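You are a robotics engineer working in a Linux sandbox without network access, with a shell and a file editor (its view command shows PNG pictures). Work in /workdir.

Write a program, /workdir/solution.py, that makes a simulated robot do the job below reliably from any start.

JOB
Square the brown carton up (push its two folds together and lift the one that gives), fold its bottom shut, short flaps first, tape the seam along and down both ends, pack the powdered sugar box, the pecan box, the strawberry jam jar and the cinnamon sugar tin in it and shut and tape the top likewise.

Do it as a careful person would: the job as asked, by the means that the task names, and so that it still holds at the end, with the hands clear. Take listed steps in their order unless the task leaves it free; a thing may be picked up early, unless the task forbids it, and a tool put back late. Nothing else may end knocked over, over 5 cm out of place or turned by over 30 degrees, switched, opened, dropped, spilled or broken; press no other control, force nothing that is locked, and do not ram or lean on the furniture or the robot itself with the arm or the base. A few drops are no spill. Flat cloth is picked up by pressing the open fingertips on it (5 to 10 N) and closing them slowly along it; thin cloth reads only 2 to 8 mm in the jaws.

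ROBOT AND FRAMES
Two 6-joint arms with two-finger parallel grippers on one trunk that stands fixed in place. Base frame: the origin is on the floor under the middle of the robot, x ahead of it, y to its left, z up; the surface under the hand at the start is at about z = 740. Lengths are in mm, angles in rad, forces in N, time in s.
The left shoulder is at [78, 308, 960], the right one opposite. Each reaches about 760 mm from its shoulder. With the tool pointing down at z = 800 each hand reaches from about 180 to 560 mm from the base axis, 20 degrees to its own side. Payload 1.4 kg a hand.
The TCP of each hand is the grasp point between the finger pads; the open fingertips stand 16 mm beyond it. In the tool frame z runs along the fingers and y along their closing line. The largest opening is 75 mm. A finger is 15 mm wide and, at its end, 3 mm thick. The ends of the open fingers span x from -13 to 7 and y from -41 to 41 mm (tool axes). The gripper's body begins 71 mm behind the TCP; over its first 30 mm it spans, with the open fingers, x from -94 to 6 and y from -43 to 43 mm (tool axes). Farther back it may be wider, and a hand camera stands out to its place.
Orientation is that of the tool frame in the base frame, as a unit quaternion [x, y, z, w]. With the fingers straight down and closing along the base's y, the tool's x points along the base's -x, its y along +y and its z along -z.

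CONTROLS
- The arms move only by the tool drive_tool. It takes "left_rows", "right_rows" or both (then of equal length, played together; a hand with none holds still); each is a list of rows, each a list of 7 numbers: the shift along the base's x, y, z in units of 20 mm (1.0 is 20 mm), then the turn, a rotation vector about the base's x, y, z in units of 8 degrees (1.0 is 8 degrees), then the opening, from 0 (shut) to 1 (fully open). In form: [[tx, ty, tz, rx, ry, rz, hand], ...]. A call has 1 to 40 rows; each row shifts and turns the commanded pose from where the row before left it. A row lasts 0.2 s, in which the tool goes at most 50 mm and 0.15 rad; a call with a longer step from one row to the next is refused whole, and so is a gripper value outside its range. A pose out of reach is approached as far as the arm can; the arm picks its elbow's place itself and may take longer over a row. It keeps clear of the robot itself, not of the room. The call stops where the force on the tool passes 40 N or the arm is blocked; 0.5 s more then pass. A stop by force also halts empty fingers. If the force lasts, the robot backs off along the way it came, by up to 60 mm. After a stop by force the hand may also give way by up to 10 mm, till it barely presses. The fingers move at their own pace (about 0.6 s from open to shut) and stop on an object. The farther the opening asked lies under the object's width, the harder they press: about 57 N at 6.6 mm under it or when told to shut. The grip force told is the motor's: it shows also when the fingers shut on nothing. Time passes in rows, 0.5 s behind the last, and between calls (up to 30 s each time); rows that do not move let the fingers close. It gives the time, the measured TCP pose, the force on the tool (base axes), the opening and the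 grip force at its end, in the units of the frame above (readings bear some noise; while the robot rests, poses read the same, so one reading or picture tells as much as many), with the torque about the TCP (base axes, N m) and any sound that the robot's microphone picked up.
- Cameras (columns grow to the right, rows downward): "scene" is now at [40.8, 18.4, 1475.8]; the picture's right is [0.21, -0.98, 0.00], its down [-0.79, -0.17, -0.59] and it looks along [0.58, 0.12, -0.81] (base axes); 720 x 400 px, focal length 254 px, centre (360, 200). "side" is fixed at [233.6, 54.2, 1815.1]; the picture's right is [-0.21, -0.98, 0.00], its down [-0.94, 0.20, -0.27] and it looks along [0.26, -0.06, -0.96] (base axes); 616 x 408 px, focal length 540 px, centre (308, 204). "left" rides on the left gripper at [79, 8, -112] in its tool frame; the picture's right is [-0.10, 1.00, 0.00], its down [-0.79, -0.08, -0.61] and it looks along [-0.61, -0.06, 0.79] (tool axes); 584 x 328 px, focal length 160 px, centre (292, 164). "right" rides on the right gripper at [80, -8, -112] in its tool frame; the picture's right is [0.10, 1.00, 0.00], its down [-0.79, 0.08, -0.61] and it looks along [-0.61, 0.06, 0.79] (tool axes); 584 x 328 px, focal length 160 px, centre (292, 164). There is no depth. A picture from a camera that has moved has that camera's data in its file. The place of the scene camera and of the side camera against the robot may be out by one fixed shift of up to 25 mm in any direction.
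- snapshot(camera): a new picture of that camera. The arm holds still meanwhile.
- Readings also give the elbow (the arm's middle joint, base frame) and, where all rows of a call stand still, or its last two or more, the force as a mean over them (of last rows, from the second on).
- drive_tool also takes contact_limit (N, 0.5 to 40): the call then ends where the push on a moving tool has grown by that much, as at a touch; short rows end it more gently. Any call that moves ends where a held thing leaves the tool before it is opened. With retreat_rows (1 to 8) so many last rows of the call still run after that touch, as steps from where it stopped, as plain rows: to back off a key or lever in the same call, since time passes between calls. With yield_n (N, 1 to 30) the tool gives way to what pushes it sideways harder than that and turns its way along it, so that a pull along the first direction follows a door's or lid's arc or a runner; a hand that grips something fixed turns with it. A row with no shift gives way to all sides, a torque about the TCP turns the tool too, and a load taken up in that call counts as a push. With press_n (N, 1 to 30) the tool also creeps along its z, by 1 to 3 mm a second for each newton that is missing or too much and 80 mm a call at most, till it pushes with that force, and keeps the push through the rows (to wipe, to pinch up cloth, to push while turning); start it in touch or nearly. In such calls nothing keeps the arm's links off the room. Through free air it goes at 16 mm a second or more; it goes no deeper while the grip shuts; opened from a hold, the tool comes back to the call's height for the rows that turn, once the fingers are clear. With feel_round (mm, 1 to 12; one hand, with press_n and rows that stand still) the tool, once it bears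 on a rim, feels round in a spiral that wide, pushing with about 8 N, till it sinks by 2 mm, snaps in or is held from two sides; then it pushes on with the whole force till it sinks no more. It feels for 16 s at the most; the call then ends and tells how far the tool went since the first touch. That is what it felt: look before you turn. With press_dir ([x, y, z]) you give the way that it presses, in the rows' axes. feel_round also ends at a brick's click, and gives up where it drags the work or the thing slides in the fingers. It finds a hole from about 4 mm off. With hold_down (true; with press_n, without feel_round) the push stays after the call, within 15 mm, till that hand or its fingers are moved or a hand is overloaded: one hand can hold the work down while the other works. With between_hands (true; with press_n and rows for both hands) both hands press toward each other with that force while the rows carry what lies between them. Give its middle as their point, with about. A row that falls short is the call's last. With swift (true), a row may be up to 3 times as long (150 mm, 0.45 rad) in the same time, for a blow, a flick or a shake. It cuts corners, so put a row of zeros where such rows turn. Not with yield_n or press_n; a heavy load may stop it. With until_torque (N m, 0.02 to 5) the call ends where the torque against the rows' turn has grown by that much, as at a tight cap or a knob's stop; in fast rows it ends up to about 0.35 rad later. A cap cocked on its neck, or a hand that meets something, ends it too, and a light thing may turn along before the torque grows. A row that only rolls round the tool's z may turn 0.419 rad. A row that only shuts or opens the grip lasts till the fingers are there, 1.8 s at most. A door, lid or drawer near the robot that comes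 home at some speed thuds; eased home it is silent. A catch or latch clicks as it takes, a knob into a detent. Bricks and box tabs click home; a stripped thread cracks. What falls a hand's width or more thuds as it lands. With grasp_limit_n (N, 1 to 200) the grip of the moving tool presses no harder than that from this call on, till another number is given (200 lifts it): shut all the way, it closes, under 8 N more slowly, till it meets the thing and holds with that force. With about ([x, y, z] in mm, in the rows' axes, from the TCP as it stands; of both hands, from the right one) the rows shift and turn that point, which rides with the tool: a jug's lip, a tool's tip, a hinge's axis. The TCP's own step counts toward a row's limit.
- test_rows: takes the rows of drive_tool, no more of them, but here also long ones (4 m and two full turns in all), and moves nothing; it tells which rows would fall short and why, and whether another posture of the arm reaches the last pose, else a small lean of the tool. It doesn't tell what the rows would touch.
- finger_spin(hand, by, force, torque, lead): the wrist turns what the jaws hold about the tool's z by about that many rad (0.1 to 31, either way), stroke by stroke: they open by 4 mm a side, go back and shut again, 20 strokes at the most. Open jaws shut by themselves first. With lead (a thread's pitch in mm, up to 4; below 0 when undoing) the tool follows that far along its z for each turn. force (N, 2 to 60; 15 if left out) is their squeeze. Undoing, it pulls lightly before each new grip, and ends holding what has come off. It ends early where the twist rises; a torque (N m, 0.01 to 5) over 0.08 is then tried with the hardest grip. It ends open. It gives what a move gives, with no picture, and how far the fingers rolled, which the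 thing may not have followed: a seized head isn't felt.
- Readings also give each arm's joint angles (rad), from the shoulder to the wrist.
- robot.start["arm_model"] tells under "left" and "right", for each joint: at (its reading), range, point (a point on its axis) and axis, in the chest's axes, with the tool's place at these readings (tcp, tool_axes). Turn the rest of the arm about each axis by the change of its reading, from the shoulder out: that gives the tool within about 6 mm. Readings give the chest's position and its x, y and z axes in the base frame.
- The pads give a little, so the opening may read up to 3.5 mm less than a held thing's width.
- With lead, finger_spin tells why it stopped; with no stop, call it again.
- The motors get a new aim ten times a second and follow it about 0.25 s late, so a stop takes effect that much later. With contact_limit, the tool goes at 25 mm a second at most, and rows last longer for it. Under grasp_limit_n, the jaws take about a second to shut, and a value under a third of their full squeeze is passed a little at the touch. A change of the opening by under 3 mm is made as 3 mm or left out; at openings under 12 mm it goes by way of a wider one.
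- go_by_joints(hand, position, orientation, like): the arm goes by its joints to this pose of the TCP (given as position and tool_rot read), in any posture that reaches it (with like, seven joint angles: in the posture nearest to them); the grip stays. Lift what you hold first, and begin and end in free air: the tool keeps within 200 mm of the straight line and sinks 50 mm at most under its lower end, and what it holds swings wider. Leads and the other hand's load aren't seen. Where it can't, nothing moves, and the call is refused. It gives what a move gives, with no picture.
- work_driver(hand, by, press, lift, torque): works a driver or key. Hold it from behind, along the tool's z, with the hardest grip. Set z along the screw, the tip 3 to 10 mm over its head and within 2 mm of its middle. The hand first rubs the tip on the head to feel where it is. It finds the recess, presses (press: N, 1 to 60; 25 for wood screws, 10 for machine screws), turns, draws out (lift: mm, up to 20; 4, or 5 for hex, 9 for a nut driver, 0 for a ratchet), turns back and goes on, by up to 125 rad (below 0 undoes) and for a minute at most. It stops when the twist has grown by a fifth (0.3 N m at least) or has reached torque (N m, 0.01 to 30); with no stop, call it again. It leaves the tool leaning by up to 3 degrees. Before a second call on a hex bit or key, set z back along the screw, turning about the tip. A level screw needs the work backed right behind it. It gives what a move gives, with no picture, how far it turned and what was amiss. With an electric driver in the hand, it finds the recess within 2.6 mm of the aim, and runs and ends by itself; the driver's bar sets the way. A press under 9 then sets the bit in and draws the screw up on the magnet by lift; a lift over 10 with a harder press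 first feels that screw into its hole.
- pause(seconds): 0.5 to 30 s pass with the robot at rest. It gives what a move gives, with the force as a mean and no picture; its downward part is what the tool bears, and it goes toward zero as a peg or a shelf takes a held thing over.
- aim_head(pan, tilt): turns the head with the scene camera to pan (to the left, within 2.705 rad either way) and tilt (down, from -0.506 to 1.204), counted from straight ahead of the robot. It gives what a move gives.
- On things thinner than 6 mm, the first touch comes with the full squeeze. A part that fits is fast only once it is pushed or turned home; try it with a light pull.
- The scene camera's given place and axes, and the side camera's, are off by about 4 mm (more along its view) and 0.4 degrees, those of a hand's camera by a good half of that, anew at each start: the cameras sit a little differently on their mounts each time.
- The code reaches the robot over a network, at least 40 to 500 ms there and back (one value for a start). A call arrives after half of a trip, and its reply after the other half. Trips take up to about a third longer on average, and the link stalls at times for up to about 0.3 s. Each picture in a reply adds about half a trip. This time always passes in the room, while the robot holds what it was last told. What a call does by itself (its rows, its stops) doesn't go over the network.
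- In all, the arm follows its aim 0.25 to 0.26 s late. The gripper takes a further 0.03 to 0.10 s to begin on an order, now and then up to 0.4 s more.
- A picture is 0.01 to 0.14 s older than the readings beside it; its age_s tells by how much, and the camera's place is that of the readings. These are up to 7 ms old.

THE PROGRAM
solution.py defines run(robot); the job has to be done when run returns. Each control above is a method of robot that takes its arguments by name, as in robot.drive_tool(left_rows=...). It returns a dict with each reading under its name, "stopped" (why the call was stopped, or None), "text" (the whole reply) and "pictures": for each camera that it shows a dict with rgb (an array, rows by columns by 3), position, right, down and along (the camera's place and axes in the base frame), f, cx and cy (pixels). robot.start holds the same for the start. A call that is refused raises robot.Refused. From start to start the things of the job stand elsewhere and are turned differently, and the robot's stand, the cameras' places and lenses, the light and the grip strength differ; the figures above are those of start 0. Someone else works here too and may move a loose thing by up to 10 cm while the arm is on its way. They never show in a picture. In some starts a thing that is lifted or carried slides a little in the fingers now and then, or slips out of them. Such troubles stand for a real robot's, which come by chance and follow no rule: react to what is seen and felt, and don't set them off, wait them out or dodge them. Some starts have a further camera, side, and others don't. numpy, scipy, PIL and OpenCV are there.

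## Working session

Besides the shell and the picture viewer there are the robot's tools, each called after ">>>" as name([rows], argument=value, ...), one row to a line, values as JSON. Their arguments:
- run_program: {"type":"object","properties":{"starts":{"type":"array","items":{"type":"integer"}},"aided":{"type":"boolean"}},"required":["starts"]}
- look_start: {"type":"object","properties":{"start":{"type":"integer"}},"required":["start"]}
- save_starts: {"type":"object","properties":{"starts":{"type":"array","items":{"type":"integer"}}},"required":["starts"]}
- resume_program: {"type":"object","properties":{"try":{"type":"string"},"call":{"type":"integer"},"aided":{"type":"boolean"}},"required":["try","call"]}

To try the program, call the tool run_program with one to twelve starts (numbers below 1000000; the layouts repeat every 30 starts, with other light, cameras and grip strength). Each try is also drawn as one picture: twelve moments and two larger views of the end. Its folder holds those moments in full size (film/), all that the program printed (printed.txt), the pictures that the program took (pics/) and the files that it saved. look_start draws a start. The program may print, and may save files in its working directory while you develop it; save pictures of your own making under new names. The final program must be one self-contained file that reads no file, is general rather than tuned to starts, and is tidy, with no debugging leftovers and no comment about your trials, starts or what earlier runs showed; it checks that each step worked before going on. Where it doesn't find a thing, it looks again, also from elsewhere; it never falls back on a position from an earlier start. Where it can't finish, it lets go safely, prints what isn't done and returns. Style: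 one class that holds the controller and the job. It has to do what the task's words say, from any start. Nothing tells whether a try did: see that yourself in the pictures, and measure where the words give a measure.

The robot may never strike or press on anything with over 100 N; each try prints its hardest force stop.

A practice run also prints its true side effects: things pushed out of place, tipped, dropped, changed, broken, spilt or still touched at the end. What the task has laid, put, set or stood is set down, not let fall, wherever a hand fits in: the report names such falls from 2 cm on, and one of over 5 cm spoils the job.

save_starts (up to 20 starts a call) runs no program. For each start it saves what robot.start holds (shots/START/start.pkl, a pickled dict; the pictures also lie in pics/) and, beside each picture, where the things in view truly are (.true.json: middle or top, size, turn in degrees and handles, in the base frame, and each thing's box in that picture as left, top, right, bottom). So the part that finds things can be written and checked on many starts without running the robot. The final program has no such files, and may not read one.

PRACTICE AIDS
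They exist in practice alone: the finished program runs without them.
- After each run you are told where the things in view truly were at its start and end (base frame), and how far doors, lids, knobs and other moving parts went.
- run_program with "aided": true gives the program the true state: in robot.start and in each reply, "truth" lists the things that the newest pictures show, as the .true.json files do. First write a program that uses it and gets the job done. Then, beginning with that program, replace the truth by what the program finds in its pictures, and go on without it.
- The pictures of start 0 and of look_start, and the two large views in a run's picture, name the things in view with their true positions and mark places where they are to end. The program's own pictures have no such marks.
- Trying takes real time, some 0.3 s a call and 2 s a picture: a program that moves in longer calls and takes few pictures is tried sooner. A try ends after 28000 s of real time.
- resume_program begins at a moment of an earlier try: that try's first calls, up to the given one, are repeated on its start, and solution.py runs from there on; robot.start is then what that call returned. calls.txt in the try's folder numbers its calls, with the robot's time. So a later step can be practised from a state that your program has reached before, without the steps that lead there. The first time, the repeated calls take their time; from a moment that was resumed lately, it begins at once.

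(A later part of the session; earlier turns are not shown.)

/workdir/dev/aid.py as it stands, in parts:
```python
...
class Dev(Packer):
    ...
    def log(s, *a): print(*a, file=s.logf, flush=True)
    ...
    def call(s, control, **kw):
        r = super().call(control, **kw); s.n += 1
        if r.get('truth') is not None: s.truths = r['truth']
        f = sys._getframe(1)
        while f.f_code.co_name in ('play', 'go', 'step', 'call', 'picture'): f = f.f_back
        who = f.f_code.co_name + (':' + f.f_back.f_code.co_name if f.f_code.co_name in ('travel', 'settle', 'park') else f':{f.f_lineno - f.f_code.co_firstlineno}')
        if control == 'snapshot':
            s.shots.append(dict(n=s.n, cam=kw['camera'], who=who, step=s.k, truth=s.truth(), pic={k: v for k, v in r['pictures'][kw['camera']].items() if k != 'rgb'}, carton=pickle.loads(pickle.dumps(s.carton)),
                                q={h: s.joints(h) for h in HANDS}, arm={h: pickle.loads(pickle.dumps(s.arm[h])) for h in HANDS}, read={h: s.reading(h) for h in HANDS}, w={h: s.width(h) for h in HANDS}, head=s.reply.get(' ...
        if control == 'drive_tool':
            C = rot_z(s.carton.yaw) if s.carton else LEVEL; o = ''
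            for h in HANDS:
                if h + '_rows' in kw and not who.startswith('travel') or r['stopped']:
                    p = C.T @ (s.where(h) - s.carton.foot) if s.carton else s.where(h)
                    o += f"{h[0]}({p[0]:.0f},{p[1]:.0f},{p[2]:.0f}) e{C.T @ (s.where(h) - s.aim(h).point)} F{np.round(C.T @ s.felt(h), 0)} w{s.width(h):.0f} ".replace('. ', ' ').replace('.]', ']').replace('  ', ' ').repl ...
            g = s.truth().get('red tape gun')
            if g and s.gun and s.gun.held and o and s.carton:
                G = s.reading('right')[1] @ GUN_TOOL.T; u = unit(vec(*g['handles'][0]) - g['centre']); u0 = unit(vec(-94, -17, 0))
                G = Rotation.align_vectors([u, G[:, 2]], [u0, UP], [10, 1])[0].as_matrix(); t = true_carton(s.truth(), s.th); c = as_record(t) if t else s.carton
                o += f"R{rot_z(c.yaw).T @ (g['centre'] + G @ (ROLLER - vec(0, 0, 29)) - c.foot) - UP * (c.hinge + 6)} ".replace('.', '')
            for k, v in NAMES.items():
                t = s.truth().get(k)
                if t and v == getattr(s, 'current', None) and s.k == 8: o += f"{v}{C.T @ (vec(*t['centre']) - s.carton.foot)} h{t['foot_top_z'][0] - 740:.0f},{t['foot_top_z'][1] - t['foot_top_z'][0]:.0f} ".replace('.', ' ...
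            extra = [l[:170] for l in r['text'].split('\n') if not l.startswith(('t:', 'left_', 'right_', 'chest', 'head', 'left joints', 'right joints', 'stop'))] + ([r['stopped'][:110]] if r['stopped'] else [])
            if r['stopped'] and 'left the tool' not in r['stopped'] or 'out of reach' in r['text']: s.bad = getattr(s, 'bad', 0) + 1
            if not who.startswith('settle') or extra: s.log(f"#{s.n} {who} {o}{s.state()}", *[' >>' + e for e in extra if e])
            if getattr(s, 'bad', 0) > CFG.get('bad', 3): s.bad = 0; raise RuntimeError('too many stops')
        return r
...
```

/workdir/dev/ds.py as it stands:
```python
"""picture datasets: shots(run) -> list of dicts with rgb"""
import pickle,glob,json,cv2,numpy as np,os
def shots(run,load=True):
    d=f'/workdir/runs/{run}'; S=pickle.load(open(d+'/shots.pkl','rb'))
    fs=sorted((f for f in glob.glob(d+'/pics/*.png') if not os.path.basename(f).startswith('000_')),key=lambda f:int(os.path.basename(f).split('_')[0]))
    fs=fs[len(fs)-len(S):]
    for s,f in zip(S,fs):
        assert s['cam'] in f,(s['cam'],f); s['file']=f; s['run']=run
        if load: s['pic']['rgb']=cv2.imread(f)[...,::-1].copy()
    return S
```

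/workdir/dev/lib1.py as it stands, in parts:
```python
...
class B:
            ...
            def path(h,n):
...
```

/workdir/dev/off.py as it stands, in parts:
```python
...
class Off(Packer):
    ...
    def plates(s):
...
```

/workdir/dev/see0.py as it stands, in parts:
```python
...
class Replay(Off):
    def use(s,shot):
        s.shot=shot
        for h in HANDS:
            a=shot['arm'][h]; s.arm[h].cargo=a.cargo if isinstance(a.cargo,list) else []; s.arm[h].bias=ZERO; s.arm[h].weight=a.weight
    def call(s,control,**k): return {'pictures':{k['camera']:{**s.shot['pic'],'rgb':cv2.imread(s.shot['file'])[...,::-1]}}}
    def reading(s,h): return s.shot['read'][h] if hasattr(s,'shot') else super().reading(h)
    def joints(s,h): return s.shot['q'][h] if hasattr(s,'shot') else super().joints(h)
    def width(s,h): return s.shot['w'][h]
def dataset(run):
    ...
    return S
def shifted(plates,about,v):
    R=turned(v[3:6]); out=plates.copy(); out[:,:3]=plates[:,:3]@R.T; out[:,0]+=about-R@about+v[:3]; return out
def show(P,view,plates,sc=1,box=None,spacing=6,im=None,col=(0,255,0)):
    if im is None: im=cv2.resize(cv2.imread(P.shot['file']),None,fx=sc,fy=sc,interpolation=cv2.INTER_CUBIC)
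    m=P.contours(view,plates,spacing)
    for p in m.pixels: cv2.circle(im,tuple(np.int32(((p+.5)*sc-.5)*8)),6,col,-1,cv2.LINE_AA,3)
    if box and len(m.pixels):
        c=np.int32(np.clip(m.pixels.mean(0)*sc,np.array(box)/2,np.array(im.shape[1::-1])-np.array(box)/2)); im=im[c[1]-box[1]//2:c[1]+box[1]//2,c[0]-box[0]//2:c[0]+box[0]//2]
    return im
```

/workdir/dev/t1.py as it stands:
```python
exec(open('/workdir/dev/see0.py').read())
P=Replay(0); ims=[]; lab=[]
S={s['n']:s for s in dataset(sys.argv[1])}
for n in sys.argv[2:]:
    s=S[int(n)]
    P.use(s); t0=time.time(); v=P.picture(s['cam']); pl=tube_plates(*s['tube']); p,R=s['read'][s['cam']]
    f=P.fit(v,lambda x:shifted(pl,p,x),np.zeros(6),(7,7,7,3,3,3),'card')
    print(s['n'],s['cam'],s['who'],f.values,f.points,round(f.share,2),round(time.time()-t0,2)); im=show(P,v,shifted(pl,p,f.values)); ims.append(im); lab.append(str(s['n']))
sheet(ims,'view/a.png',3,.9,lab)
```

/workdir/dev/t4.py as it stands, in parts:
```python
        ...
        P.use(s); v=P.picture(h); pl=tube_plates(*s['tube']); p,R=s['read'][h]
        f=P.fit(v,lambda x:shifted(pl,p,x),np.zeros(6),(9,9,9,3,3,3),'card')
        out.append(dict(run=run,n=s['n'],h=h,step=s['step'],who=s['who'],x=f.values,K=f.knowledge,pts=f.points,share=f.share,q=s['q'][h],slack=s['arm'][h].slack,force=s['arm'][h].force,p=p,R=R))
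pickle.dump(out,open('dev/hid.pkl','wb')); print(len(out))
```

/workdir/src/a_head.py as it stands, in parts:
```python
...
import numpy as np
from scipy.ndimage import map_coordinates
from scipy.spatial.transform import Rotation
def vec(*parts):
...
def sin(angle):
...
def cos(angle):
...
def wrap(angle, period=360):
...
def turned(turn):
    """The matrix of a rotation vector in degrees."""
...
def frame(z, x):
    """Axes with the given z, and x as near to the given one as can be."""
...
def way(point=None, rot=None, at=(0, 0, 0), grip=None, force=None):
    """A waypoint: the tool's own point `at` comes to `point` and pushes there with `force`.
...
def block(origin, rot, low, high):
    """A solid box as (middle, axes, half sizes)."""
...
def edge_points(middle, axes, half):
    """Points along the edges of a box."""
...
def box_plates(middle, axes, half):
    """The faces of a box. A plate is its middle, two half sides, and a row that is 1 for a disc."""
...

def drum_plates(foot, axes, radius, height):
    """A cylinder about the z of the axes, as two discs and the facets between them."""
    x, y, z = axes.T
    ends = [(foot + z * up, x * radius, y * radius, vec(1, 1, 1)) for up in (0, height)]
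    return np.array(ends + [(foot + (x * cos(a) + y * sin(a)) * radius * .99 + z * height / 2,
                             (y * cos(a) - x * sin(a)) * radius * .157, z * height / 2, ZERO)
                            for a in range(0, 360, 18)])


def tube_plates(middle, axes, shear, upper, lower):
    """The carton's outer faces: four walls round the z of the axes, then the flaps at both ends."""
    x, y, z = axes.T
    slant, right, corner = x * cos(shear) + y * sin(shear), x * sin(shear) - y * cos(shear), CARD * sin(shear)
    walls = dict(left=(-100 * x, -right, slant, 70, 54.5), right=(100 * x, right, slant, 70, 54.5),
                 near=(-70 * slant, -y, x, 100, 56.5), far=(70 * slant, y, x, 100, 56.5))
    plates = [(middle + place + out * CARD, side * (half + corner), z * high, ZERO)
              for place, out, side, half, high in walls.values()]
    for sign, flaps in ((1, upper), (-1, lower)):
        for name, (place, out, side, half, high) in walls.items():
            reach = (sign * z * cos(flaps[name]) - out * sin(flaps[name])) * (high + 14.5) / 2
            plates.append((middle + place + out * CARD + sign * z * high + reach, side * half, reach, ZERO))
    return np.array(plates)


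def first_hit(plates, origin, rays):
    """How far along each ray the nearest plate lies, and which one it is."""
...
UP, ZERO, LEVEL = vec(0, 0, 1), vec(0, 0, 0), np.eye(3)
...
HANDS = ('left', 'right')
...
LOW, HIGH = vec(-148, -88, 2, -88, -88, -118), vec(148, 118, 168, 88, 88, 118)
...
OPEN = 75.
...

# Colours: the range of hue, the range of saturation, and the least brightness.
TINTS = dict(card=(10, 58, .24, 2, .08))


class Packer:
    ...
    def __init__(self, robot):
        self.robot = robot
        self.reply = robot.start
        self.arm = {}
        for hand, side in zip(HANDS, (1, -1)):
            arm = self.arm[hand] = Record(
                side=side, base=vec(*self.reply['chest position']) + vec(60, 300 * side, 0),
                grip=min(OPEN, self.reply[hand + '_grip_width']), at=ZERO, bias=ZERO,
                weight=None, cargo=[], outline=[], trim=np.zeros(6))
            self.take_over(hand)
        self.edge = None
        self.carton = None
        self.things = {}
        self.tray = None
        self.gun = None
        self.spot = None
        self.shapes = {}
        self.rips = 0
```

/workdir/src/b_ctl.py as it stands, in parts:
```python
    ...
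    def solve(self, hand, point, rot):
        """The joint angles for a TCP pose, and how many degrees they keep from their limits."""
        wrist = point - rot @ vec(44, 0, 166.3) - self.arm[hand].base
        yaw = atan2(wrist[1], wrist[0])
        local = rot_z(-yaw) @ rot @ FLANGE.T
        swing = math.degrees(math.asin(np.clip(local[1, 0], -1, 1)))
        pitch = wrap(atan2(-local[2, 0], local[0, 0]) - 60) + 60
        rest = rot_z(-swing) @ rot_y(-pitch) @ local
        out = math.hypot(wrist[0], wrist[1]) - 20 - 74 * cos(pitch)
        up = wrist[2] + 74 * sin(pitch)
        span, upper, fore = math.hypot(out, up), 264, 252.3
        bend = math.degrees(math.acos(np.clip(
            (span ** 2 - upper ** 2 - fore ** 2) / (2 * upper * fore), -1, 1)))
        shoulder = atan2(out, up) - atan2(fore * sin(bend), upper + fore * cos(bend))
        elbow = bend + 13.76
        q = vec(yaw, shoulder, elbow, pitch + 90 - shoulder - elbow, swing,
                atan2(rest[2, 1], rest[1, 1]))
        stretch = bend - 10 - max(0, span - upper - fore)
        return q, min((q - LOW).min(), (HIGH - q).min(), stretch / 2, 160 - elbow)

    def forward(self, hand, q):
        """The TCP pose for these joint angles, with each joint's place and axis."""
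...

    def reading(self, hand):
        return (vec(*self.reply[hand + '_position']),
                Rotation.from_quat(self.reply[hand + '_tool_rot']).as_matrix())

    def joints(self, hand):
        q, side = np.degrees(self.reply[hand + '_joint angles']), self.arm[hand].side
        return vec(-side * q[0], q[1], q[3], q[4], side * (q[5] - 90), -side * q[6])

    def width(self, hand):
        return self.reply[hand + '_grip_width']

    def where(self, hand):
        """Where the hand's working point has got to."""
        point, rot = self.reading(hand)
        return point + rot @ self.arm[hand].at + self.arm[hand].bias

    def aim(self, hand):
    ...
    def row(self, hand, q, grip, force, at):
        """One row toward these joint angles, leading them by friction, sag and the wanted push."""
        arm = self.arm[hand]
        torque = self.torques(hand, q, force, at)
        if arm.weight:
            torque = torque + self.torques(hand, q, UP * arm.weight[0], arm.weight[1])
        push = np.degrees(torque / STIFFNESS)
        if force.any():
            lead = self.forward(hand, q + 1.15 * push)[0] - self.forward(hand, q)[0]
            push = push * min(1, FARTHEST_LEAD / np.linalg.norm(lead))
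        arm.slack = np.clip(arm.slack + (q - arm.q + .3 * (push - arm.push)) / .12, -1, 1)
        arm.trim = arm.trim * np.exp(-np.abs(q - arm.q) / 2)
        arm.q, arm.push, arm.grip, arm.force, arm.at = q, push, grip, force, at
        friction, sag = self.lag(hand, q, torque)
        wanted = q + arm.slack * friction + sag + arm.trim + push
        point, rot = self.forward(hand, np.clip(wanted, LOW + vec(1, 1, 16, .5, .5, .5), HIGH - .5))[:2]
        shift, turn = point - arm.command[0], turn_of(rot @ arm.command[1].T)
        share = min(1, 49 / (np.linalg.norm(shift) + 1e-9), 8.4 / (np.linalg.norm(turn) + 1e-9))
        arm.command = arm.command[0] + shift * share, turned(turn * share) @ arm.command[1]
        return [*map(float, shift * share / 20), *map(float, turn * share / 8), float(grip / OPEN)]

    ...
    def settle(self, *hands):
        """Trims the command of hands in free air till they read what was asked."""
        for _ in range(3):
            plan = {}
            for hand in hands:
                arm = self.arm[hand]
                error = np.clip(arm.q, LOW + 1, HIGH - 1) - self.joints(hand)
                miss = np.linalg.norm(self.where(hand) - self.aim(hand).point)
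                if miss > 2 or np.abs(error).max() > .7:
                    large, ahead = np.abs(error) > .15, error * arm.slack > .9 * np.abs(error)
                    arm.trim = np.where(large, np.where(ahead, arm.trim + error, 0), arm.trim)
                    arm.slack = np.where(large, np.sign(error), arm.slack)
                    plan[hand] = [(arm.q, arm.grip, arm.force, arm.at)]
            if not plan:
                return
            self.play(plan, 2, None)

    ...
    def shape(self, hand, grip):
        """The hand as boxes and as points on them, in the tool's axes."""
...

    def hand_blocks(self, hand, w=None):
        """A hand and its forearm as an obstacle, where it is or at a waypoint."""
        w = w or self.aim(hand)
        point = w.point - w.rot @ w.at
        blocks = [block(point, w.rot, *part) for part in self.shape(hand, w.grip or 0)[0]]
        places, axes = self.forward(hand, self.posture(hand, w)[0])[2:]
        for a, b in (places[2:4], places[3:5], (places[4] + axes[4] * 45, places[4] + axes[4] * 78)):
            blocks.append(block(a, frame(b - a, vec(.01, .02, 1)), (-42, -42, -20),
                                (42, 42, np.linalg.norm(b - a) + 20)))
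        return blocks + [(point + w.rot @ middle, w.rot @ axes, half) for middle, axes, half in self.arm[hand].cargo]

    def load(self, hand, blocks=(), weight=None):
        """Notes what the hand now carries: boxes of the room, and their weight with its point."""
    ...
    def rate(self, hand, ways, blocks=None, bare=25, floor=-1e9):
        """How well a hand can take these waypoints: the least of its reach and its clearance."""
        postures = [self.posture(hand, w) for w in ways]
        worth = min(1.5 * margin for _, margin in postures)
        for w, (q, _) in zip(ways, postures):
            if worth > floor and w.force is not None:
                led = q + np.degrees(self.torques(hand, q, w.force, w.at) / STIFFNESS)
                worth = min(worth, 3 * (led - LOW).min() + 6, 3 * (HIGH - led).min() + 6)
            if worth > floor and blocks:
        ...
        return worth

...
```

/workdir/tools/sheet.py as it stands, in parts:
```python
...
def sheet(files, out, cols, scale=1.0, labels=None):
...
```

View /workdir/view/a.png

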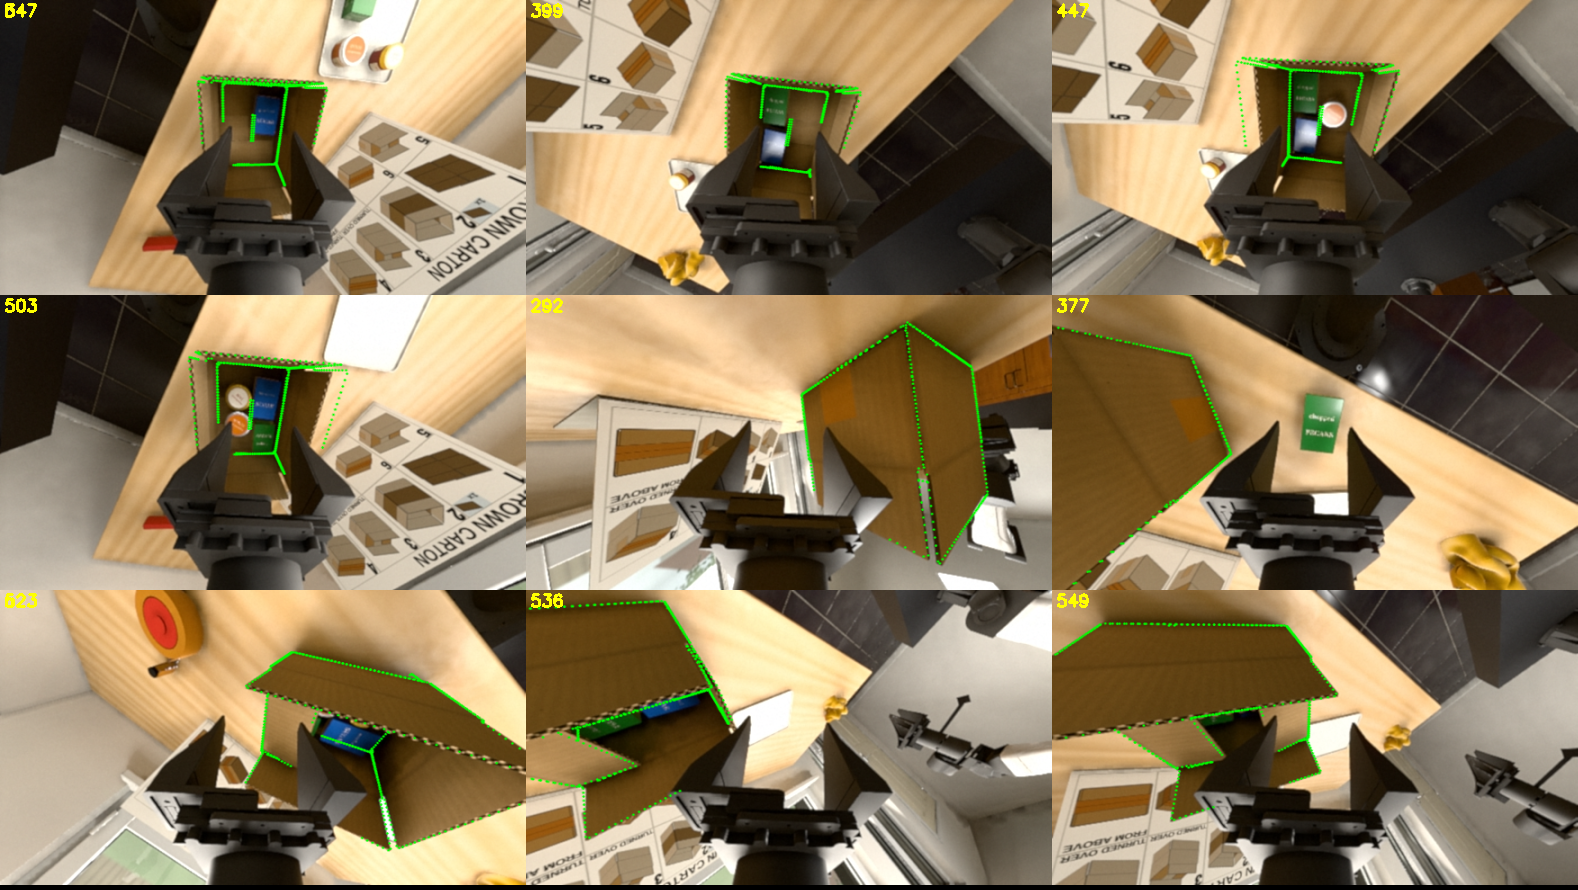

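```bash
cd /workdir && python3 - <<'E'
import json
T=json.load(open('shots/0/pics/000_scene.true.json')); print(type(T), list(T.keys()) if isinstance(T,dict) else ''); print(str(T)[-600:])
E
cat > dev/t6.py <<'E'
import json,cv2,numpy as np,sys,pickle
sys.path.insert(0,'/workdir/tools'); from sheet import sheet
ims=[];lab=[]
for i in range(30):
    T=json.load(open(f'shots/{i}/pics/000_scene.true.json')); T=T['things'] if isinstance(T,dict) else T
    p=pickle.load(open(f'shots/{i}/start.pkl','rb'))['pictures']['scene']
    B=np.array([t['centre'] for t in T if any(k in t['name'] for k in ('sugar','pecan','jam'))])
    if len(B)<3: continue
    d=B.mean(0)-p['position']; c=np.int32(np.array([d@p['right'],d@p['down']])/(d@p['along'])*p['f']+(p['cx'],p['cy'])); im=cv2.imread(f'shots/{i}/pics/000_scene.png'); im=cv2.copyMakeBorder(im,60,60,60,60,0)
    ims.append(im[c[1]+12:c[1]+108,c[0]+12:c[0]+108]); lab.append(i)
sheet(ims,'view/c.png',7,2.3,lab)
E
python3 dev/t6.py
```

```text
<class 'dict'> ['time_s', 'things']
529.0, 741.0], [474.0, 381.0, 745.0], [515.0, 525.0, 799.0], [494.0, 623.0, 729.0]], 'lies_open': 0.22, 'box': [220, 173, 282, 216]}, {'name': 'brown carton back top flap', 'centre': [514.0, -396.0, 751.0], 'handles': [[540.0, -402.0, 751.0]], 'moves': 'turns', 'axis': [0.21, 0.98, 0.0], 'pivot': [479.0, -389.0, 751.0], 'now': 0.0, 'shut_open': [90.0, 0.0], 'box': [484, 217, 551, 257]}, {'name': 'red tape gun', 'centre': [509.0, -581.0, 769.0], 'size': [307.0, 125.0, 58.0], 'yaw': 13.0, 'tilt': 0, 'foot_top_z': [740.0, 798.0], 'handles': [[421.0, -619.0, 769.0]], 'box': [559, 200, 627, 301]}]}
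```

View /workdir/view/c.png

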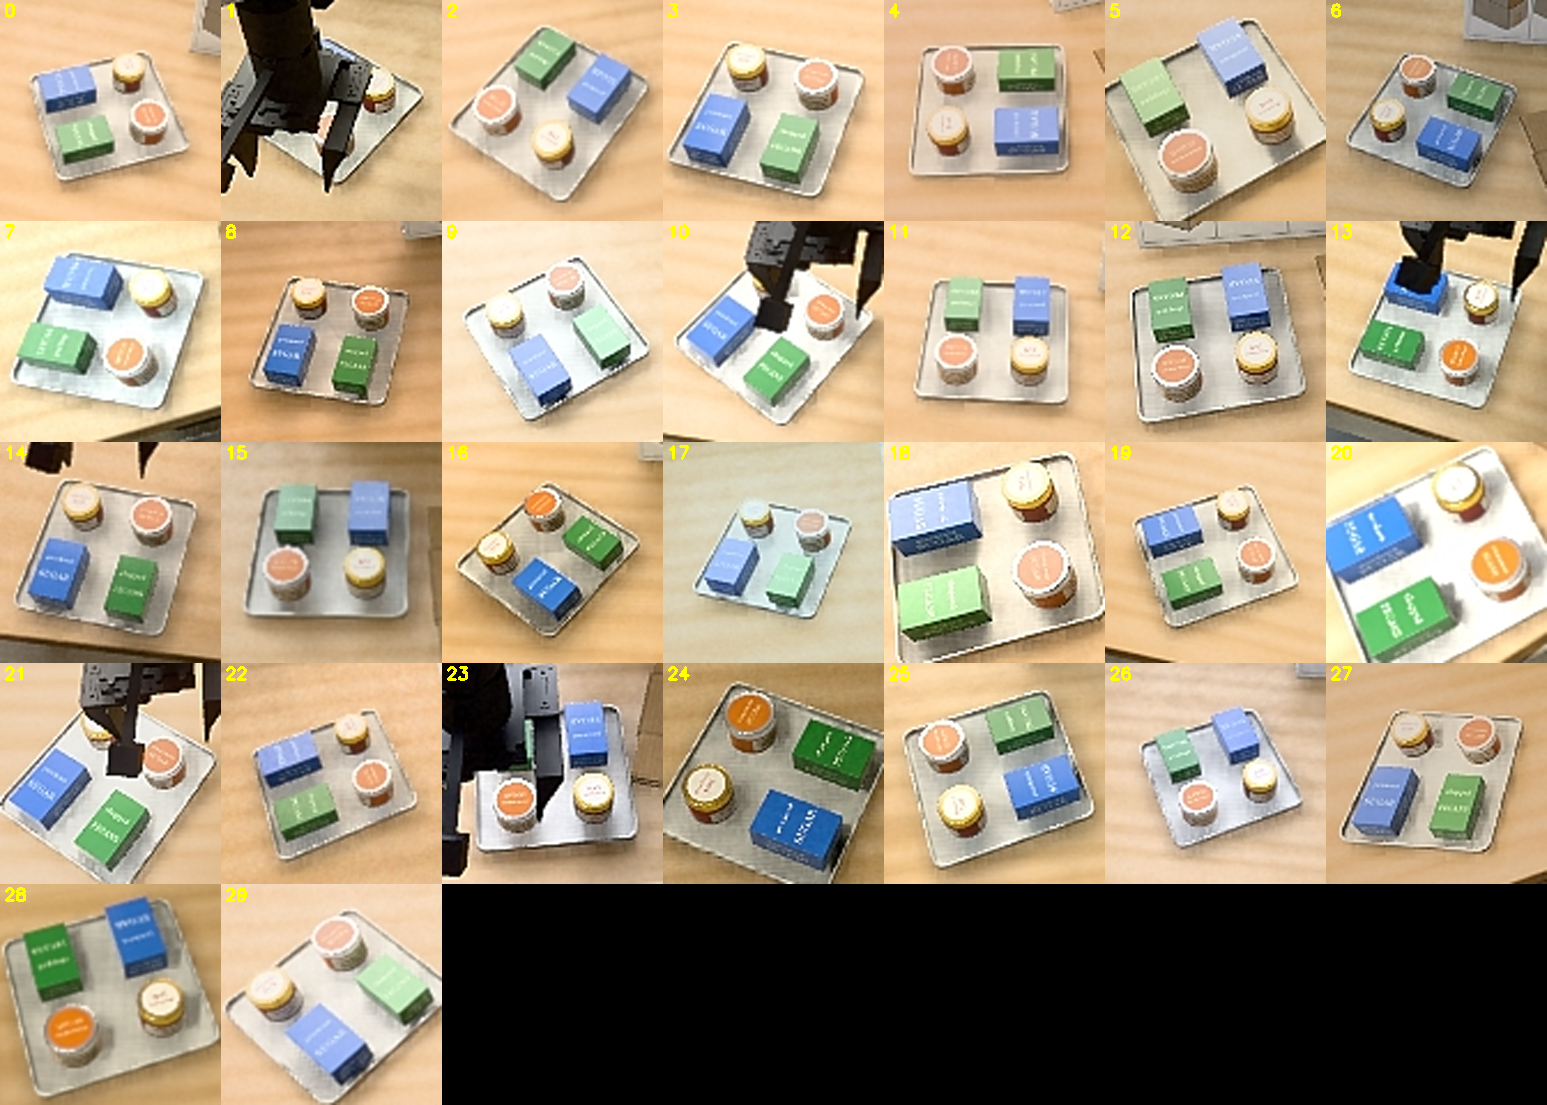

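```bash
cd /workdir && cp -r src src_090 && python3 - <<'E'
p='src/a_head.py'; s=open(p).read()
a=s.index('def drum_plates'); b=s.index('def tube_plates')
s=s[:a]+'''def disc_plates(middle, axes, radius):
    """A disc across the z of the axes."""
    return np.array([(middle, axes[:, 0] * radius, axes[:, 1] * radius, vec(1, 1, 1))])


def shifted(plates, pivot, move):
    """Plates turned about a pivot and shifted; the move is a shift and a rotation vector."""
    rot, result = turned(move[3:]), plates.copy()
    result[:, :3] = plates[:, :3] @ rot.T
    result[:, 0] += pivot - rot @ pivot + move[:3]
    return result


'''+s[b:]
s=s.replace('''# Colours: the range of hue, the range of saturation, and the least brightness.
TINTS = dict(card=(10, 58, .24, 2, .08))
''','''# Blends of log red, green and blue in which things stand out from whatever is round them.
TINTS = dict(card=(-.4, -.4, -.2), blue=(-.6, 0, .6), green=(-.6, 1, -.4), red=(1, -1, 0), white=(-.5, -.2, .7),
             tape=(.7, 0, -.7))

# How far off the scene camera's pose and the joints' zeros may be, and a hand besides that.
SCENE_DOUBT, JOINT_DOUBT = (15, 15, 15, .4, .4, .4), (.8, .8, 1.2, 2, 2, 3.5)
HAND_DOUBT = vec(3, 3, 3, .9, .9, .9)
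''')
s=s.replace("grip=min(OPEN, self.reply[hand + '_grip_width']), at=ZERO, bias=ZERO,","grip=min(OPEN, self.reply[hand + '_grip_width']), at=ZERO, bias=ZERO, offset=np.zeros(6),")
s=s.replace("        self.edge = None\n","        self.scene_error = np.zeros(6)\n        self.doubt = np.diag(np.square(SCENE_DOUBT + JOINT_DOUBT * 2))\n        self.edge = None\n")
s=s.replace("from scipy.ndimage import map_coordinates","from scipy.linalg import block_diag\nfrom scipy.ndimage import map_coordinates")
open(p,'w').write(s)

p='src/b_ctl.py'; s=open(p).read()
s=s.replace('''    def reading(self, hand):
        return (vec(*self.reply[hand + '_position']),
                Rotation.from_quat(self.reply[hand + '_tool_rot']).as_matrix())

    def joints(self, hand):
        q, side = np.degrees(self.reply[hand + '_joint angles']), self.arm[hand].side
        return vec(-side * q[0], q[1], q[3], q[4], side * (q[5] - 90), -side * q[6])
''','''    def reading(self, hand):
        """The TCP pose as the motors tell it."""
        return (vec(*self.reply[hand + '_position']),
                Rotation.from_quat(self.reply[hand + '_tool_rot']).as_matrix())

    def joints(self, hand):
        """The joint angles, put right by what the cameras have shown."""
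        q, side = np.degrees(self.reply[hand + '_joint angles']), self.arm[hand].side
        return vec(-side * q[0], q[1], q[3], q[4], side * (q[5] - 90), -side * q[6]) + self.arm[hand].offset

    def pose(self, hand):
        """The TCP pose as it truly is."""
        point, rot = self.forward(hand, self.joints(hand))[:2]
        return point + self.arm[hand].bias, rot
''')
s=s.replace('''        point, rot = self.reading(hand)
        return point + rot @ self.arm[hand].at + self.arm[hand].bias
''','''        point, rot = self.pose(hand)
        return point + rot @ self.arm[hand].at
''')
s=s.replace("wanted = q + arm.slack * friction + sag + arm.trim + push","wanted = q - arm.offset + arm.slack * friction + sag + arm.trim + push")
s=s.replace("        return q, min((q - LOW).min(), (HIGH - q).min(), stretch / 2, 160 - elbow)","        motors = q - self.arm[hand].offset\n        return q, min((motors - LOW).min(), (HIGH - motors).min(), stretch / 2, 160 - elbow)")
s=s.replace("error = np.clip(arm.q, LOW + 1, HIGH - 1) - self.joints(hand)","error = np.clip(arm.q, LOW + arm.offset + 1, HIGH + arm.offset - 1) - self.joints(hand)")
s=s.replace("led = q + np.degrees(","led = q - self.arm[hand].offset + np.degrees(")
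open(p,'w').write(s)
E
cat > src/c_see.py <<'E'

    # ------------------------------------------------------------------ fitting shapes to pictures

    def picture(self, camera):
        """Takes a picture, with the camera's true pose and what the arms hide."""
        shot = self.call('snapshot', camera=camera)['pictures'][camera]
        u, _, vt = np.linalg.svd(np.column_stack([shot['right'], shot['down'], shot['along']]))
        light = np.log(cv2.GaussianBlur(np.float32(shot['rgb']), (0, 0), .7) + 14)
        view = Record(name=camera, place=vec(*shot['position']), axes=u @ vt, f=shot['f'], light=light,
                      centre=vec(shot['cx'], shot['cy']) - .5, fields={}, free=np.ones(light.shape[:2], np.float32),
                      arms=np.vstack([box_plates(*part) for hand in HANDS if hand != camera
                                      for part in self.arm_blocks(hand)]))
        if camera == 'scene':
            view.place, view.axes = view.place + self.scene_error[:3], turned(self.scene_error[3:]) @ view.axes
            view.pivot = view.place
            return view
        (read, read_rot), (point, rot) = self.reading(camera), self.pose(camera)
        view.place, view.axes = point + rot @ read_rot.T @ (view.place - read), rot @ read_rot.T @ view.axes
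        view.pivot, half = self.where(camera), self.width(camera) / 2
        finger = np.array([(7, -1, 18), (-13, 4, 18), (7, 4, 18), (7, 24, -62), (7, -1, -62), (-80, -1, -62)])
        finger = finger + (0, half, 0)
        body = [*product((6, -80), (-45, 45), (-64, -90)), (-11, -30, -150), (-11, 30, -150)]
        for corners in (finger, finger * (1, -1, 1), np.array(body), *self.arm[camera].outline):
            cv2.fillConvexPoly(view.free, cv2.convexHull(np.int32(self.project(view, point + corners @ rot.T))), 0)
        view.free = cv2.erode(view.free, np.ones((7, 7)))
        return view

    def arm_blocks(self, hand):
        places = self.forward(hand, self.joints(hand))[2]
        upper = block(places[1], frame(places[2] - places[1], vec(.01, 1, .02)), (-45, -45, 0), (45, 45, 300))
        return self.hand_blocks(hand, way(*self.pose(hand), grip=self.width(hand)), cargo=False) + [upper]

    @staticmethod
    def project(view, points):
        local = (points - view.place) @ view.axes
        return local[..., :2] / np.maximum(local[..., 2:], 5) * view.f + view.centre

    @staticmethod
    def rays(view, pixels):
        return np.column_stack([(pixels - view.centre) / view.f, np.ones(len(pixels))]) @ view.axes.T

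    @staticmethod
    def read(image, pixels):
        return map_coordinates(image, [pixels[..., 1], pixels[..., 0]], order=1, mode='nearest')

    @staticmethod
    def peek(image, pixels):
        """The image's nearest pixels: rougher than `read`, and faster."""
        high, wide = image.shape
        columns, rows = (np.clip(pixels[..., k] + .5, 0, size - 1).astype(np.int32) for k, size in ((0, wide), (1, high)))
        return image.ravel()[rows * wide + columns]

    def shows(self, view, points):
        """Which points are in the picture and not hidden by an arm."""
        pixels, depth = self.project(view, points), (points - view.place) @ view.axes[:, 2]
        return ((depth > 25) & (np.abs(pixels - view.centre) < view.centre - 3).all(1) & (self.peek(view.free, pixels) > 0)
                & (first_hit(view.arms, view.place, self.rays(view, pixels))[0] > depth))

    def edge_field(self, view, tint, blur):
        """The sharp edges in a tint, with their doubled direction as the phase. Card's are of any colour."""
        if (tint, 0) not in view.fields:
            image = view.light * np.float32((.6, .6, .4)) if tint == 'card' else view.light @ np.float32(TINTS[tint])[:, None]
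            sharp = 0
            for soft, gain in ((image, 1 / 8), (cv2.GaussianBlur(image, (0, 0), 1.4), 1 / 5)):
                gx, gy = (np.atleast_3d(cv2.Sobel(soft, -1, *order)) * gain for order in ((1, 0), (0, 1)))
                power = (gx ** 2 + gy ** 2).sum(2)
                crest = (power / (cv2.dilate(power, np.ones((3, 3))) + 1e-9)) ** (.45 / gain if gain < .15 else 8)
                sharp = sharp + ((gx + 1j * gy) ** 2).sum(2) / (power + .027 ** 2) * crest / 2
            if tint == 'card':
                warmth = np.clip((view.light[..., 0] - view.light[..., 2]) / .1 - .8, 0, 1)
                sharp = sharp * cv2.dilate(cv2.erode(warmth, np.ones((3, 3))), np.ones((7, 7)))
            view.fields[tint, 0] = np.complex64(sharp)
        if (tint, blur) not in view.fields:
            sharp = view.fields[tint, 0]
            soft = cv2.GaussianBlur(np.dstack([sharp.real, sharp.imag]), (0, 0), blur) * (.5 + 1.1 * blur)
            soft /= np.maximum(1, np.hypot(soft[..., :1], soft[..., 1:]))
            view.fields[tint, blur] = np.pad(soft.view(np.complex64)[1:-1, 1:-1, 0], 1)
        return view.fields[tint, blur]

    def contours(self, view, plates, hidden=True):
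        """Points on the plates' rims that should show as edges, a few pixels apart."""
        nearest = max(40, np.linalg.norm(plates[:, 0] - view.place, axis=1).min())
        apart = 3.5 if view.name == 'scene' else 7
        spacing, marks = max(5, .8 * apart * nearest / view.f), []
        for k, plate in enumerate(plates):
            if plate[3, 0]:
                marks += [(k, 1, cos(a), sin(a), 0, -sin(a), cos(a)) for a in range(0, 360, 15)]
            for side, sign in () if plate[3, 0] else product((1, 2), (1, -1)):
                count = max(1, round(2 * np.linalg.norm(plate[side]) / spacing))
                marks += [(k, 1, u, sign, 0, 1, 0) if side == 1 else (k, 1, sign, u, 0, 0, 1)
                          for u in (2 * np.arange(count) + 1) / count - 1]
        marks = np.array(marks)
        index, mix = marks[:, 0].astype(int), marks[:, 1:4]
        points, run = (np.einsum('nk,nkd->nd', part, plates[index, :3]) for part in (mix, marks[:, 4:]))
        pixels, depth = self.project(view, points), (points - view.place) @ view.axes[:, 2]
        tangent = self.project(view, points + run / np.linalg.norm(run, axis=1)[:, None]) - pixels
        stretch = np.linalg.norm(tangent, axis=1)
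        normal = tangent[:, ::-1] * (1, -1) / (stretch[:, None] + 1e-9)
        aside = np.maximum(1.2, 2.5 * view.f / np.maximum(depth, 25))[:, None] * normal
        (far_a, hit_a), (far_b, hit_b) = (first_hit(plates, view.place, self.rays(view, pixels + sign * aside))
                                          for sign in (1, -1))
        facing = np.cross(plates[:, 1], plates[:, 2])
        facing /= np.linalg.norm(facing, axis=1)[:, None]
        rim = (far_a > 1e5) != (far_b > 1e5)
        jump = np.abs(((plates[hit_a, 0] - plates[hit_b, 0]) * facing[hit_a]).sum(1))
        crease = (np.abs((facing[hit_a] * facing[hit_b]).sum(1)) < .8) & (far_a + far_b > 2 * depth - 1)
        real = (np.maximum(far_a, far_b) > 1e5) | crease | ((jump > 6) & (np.abs(far_a - far_b) > 9 + .01 * depth))
        real &= first_hit(plates * vec(1, .99, .99, 1)[:, None], view.place, self.rays(view, pixels))[0] > depth - 3
        real &= (depth > 25) & (stretch * depth > .25 * view.f) & (self.shows(view, points) if hidden else True)
        kept = np.flatnonzero(real)[np.argsort(~rim[real], kind='stable')]
        kept = kept[np.unique(np.floor(pixels[kept] / apart) @ (1, 1e5), return_index=True)[1]]
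        normal = (normal * np.where(far_a > far_b, 1, -1)[:, None])[kept]
        return Record(index=index[kept], mix=mix[kept], points=points[kept], pixels=pixels[kept], normal=normal,
                      rim=rim[kept], phase=np.complex64((normal @ (1, -1j)) ** 2))

    def match(self, view, tint, blur, pixels, phase):
        """How well each point lies on an edge that runs its way, from -1 to 1."""
        return (self.peek(self.edge_field(view, tint, blur), pixels) * phase).real

    def fit(self, view, build, start, doubt, tint):
        """Moves the parameters of a shape, within their covariance, till its edges lie on the picture's.

        Tells the parameters and their new covariance, how many points should show, the share of
        these that do, and a score to compare fits by.
        """
        root, count, random = np.linalg.cholesky(doubt), len(start), np.random.default_rng(0)

        def linear(change):
            marks = self.contours(view, build(start + root @ change))
            nudged = [self.project(view, np.einsum('nk,nkd->nd', marks.mix,
                                                   build(start + root @ (change + step))[marks.index, :3]))
                      for step in np.eye(count) / 20]
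            return marks, (np.array(nudged) - marks.pixels) * 20

        def worth(changes, blur):
            pixels = marks.pixels + np.tensordot(changes, slopes, 1)
            return self.match(view, tint, blur, pixels, marks.phase).sum(1) * .4 - (changes ** 2).sum(1) / 2

        marks, slopes = linear(np.zeros(count))
        if len(marks.index) < 8:
            return Record(values=start, doubt=doubt, points=0, share=0., score=0.)
        sway = np.sqrt((((slopes * marks.normal).sum(2)) ** 2).sum(0).mean())
        crowd = random.normal(size=(1500, count)) * random.uniform(.4, 1.3, (1500, 1))
        for blur in np.clip(np.round(sway * vec(.8, .8, .5, .5, .3, .3, .2)), 1, 5):
            best = crowd[np.argsort(-worth(crowd, blur))[:60]]
            mixes = random.integers(60, size=(3, 700))
            crowd = np.vstack([best, best[mixes[0]] + .45 * (best[mixes[1]] - best[mixes[2]])])
        change = crowd[np.argmax(worth(crowd, 1))]
        for reach in (2.5, 1.7, 1.2):
            marks, slopes = linear(change)
            across, offsets = (slopes * marks.normal).sum(2).T, np.arange(-6, 6.1, .5)
            probes = marks.pixels[:, None] + offsets[:, None] * marks.normal[:, None]
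            profile = np.maximum(0, (self.read(self.edge_field(view, tint, 0), probes) * marks.phase[:, None]).real)
            base = change
            for _ in range(3):
                miss = offsets - (across @ (change - base))[:, None]
                pull = profile * np.exp(-(miss / reach) ** 2 / 2)
                support = pull.sum(1)
                weight = (.8 if view.name == 'scene' else .25) * support / (support + 1)
                knowledge = across.T @ (across * weight[:, None]) + np.eye(count)
                error = (pull * miss).sum(1) / (support + 1e-9)
                change = change + np.linalg.solve(knowledge, 1.4 * across.T @ (weight * error) - change)
        found = np.minimum(support / 1.6, 1)
        return Record(values=start + root @ change, doubt=root @ np.linalg.inv(knowledge) @ root.T, points=len(found),
                      share=found.sum() / max(1, len(found)), score=(found - .45).sum() - change @ change / 2)

    def scan(self, view, build, tint, middle, reach, turns=(0,), count=3):
        """The best few (x, y, yaw) near a place where a shape's outline stands out in its tint."""
        step = 2.2 * np.linalg.norm(middle - view.place) / view.f
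        shifts = np.array(list(product(np.arange(-reach, reach + 1, step), repeat=2))) @ np.eye(2, 3)
        image, scores = view.light @ np.float32(TINTS[tint]), []
        for yaw in turns:
            marks = self.contours(view, build(vec(*middle[:2], yaw)), hidden=False)
            every = 1 + marks.rim.sum() // 70
            pixels = self.project(view, marks.points[marks.rim][::every] + shifts[:, None])
            aside = marks.normal[marks.rim][::every] * 2.2
            contrast = self.peek(image, pixels - aside) - self.peek(image, pixels + aside)
            scores.append(np.tanh(contrast / .12).mean(1) if len(aside) else np.zeros(len(shifts)))
        scores, found = np.array(scores), []
        for _ in range(count):
            turn, k = np.unravel_index(scores.argmax(), scores.shape)
            found.append(Record(values=vec(*(middle + shifts[k])[:2], turns[turn]), score=scores.max()))
            near = np.abs(wrap(np.array(turns) - turns[turn], 180)) < 20
            scores[np.ix_(near, np.linalg.norm(shifts - shifts[k], axis=1) < 30)] = -1
        return found

    def measure(self, views, build, start, spread, tint, least=.5):
        """Fits a shape to several pictures, and learns from them how far off the cameras and hands are."""
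        n, hands = len(start), [view.name for view in views if view.name in HANDS]
        state = np.concatenate([start, np.zeros(30)])
        doubt = block_diag(np.diag(np.square(spread)), self.doubt * bool(hands), np.diag(np.tile(HAND_DOUBT, 2) ** 2))
        fits = {}
        for view in views:
            link = np.eye(n + 6, n + 30)
            if view.name in HANDS:
                k = HANDS.index(view.name)
                places, axes = self.forward(view.name, self.joints(view.name))[2:]
                link[n:, n:] = np.eye(6, 30, 18 + 6 * k)
                link[n:, n + 6 + 6 * k:n + 12 + 6 * k] = np.hstack([np.radians(np.cross(axes, view.pivot - places)), axes]).T
            before = link @ doubt @ link.T + np.eye(n + 6) * 1e-6
            fit = fits[view.name] = self.fit(view, lambda v: shifted(build(v[:n]), view.pivot, -v[n:]), link @ state, before, tint)
            fit.good = fit.share > least and fit.points > 14
            if fit.good:
                gain = doubt @ link.T @ np.linalg.inv(before)
                state, doubt = state + gain @ (fit.values - link @ state), doubt - gain @ (before - fit.doubt) @ gain.T
        if hands:
            self.doubt = doubt[n:n + 18, n:n + 18]
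            self.scene_error = self.scene_error + state[n:n + 6]
            for k, arm in enumerate(self.arm.values()):
                offset = state[n + 6 + 6 * k:n + 12 + 6 * k]
                arm.offset, arm.q = arm.offset + offset, arm.q + offset
                arm.bias = arm.bias + state[n + 18 + 6 * k:n + 21 + 6 * k]
        return state[:n], fits
E
python3 - <<'E'
p='/workdir/src/b_ctl.py'; s=open(p).read()
s=s.replace("def hand_blocks(self, hand, w=None):","def hand_blocks(self, hand, w=None, cargo=True):")
s=s.replace("        return blocks + [(point + w.rot @ middle, w.rot @ axes, half) for middle, axes, half in self.arm[hand].cargo]","        return blocks + [(point + w.rot @ middle, w.rot @ axes, half)\n                         for middle, axes, half in self.arm[hand].cargo if cargo]")
open(p,'w').write(s)
p='/workdir/dev/see0.py'; s=open(p).read()
a=s.index('def shifted'); b=s.index('def show'); s=s[:a]+s[b:]
s=s.replace("m=P.contours(view,plates,spacing)","m=P.contours(view,plates)")
s=s.replace("s.arm[h].bias=ZERO; s.arm[h].weight=a.weight","s.arm[h].bias=ZERO; s.arm[h].weight=a.weight; s.arm[h].outline=[edge_points(*c) for c in s.arm[h].cargo]; s.arm[h].at=a.at")
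s=s.replace("return s.shot['q'][h] if","return s.shot['q'][h]-getattr(s.shot['arm'][h],'offset',0)+s.arm[h].offset if")
open(p,'w').write(s)
p='/workdir/dev/t4.py'; s=open(p).read()
s=s.replace("np.zeros(6),(9,9,9,3,3,3),'card')","np.zeros(6),np.diag(vec(9,9,9,3,3,3)**2),'card')").replace("K=f.knowledge","K=np.linalg.inv(f.doubt)-np.diag(vec(9,9,9,3,3,3)**-2)")
open(p,'w').write(s)
p='/workdir/dev/t1.py'; s=open(p).read()
s=s.replace("np.zeros(6),(7,7,7,3,3,3),'card')","np.zeros(6),np.diag(vec(9,9,9,3,3,3)**2),'card')")
open(p,'w').write(s)
E
time python3 dev/t4.py; python3 dev/t5.py | head -8;  python3 dev/t1.py 088_start0 347 399 447 503 292 377
```

```text
201
61 13
cartesian rms [4.4 4.1 3.6 1.2 1.2 1.2] med [2.7 2.6 2.3 0.8 0.7 0.7]
     []
offsets rms [4.1  3.94 2.95 1.1  1.07 1.25] med [2.72 3.05 2.37 0.71 0.74 0.52]
     []
offsets+play rms [4.06 3.86 2.84 1.08 1.05 1.25] med [2.83 2.85 2.13 0.73 0.68 0.53]
     [[-0.12 -0.12  0.02 -0.16  0.12 -0.09]]
offsets+play+load rms [3.9  3.87 2.75 1.08 1.07 1.26] med [2.65 2.7  2.19 0.75 0.76 0.53]
347 right look:1 [ 4.9 -1.8  1.8 -1.6  2.3 -0.9] 59 0.66 0.13
399 right look:1 [-5.8 -2.6  4.5 -0.3  2.5 -0.9] 74 0.4 0.09
447 right look:1 [ 0.1  1.1  1.6  1.4 -0.7 -1.2] 83 0.54 0.09
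503 right look:1 [-3.9  7.1 -0.9 -1.7 -3.3 -1.6] 95 0.52 0.09
292 right look:1 [-1.6  4.5 -2.6 -0.   0.2  0.1] 144 0.69 0.09
377 right look_at:1 [  0.3   1.2 -11.4   1.4   0.2  -1.5] 75 0.64 0.08<string>:665: RuntimeWarning: invalid value encountered in multiply
numpy/_core/_methods.py:51: RuntimeWarning: overflow encountered in reduce
  return umr_sum(a, axis, dtype, out, keepdims, initial, where)
numpy/_core/_methods.py:51: RuntimeWarning: invalid value encountered in reduce
  return umr_sum(a, axis, dtype, out, keepdims, initial, where)

real	0m17.821s
user	0m29.297s
sys	0m0.794s
<string>:665: RuntimeWarning: invalid value encountered in multiply
numpy/_core/_methods.py:51: RuntimeWarning: overflow encountered in reduce
  return umr_sum(a, axis, dtype, out, keepdims, initial, where)
numpy/_core/_methods.py:51: RuntimeWarning: invalid value encountered in reduce
  return umr_sum(a, axis, dtype, out, keepdims, initial, where)
```

View /workdir/view/a.png

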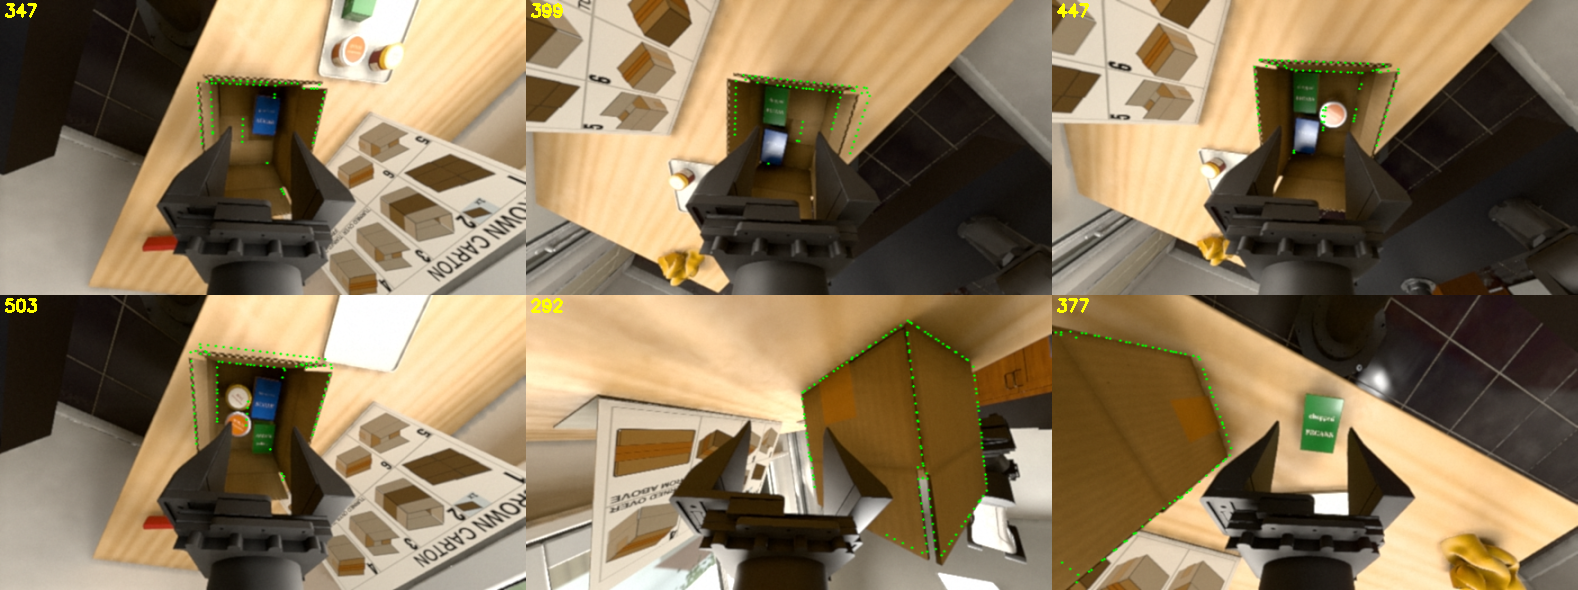

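```bash
cd /workdir && cat > dev/t7.py <<'E'
exec(open('/workdir/dev/see0.py').read())
P=Replay(0); S={s['n']:s for s in dataset(sys.argv[1])}; ims=[]
for n in sys.argv[2:]:
    s=S[int(n)]; P.use(s); v=P.picture(s['cam']); pl=tube_plates(*s['tube']); print(s['tube'][2:])
    x0,y0=170,40; sc=3
    ims.append(show(P,v,pl,sc)[y0*sc:(y0+170)*sc,x0*sc:(x0+250)*sc])
    F=P.edge_field(v,'card',0); hsv=np.dstack([np.degrees(np.angle(F))%360,np.ones(F.shape),np.clip(np.abs(F),0,1)]).astype(np.float32)
    ims.append(cv2.resize(np.uint8(cv2.cvtColor(hsv,cv2.COLOR_HSV2BGR)*255),None,fx=sc,fy=sc,interpolation=0)[y0*sc:(y0+170)*sc,x0*sc:(x0+250)*sc])
sheet(ims,'view/a.png',2,1)
E
python3 dev/t7.py 088_start0 399 503
```

```text
(87.2, {'left': 89.7, 'right': 89.7, 'near': 89.9, 'far': 89.7}, {'left': 0.0, 'right': -0.6, 'near': 0.9, 'far': 0.5})
(87.2, {'left': 89.7, 'right': 89.7, 'near': 89.8, 'far': 89.8}, {'left': 0.0, 'right': -0.6, 'near': -0.5, 'far': -0.7})
```

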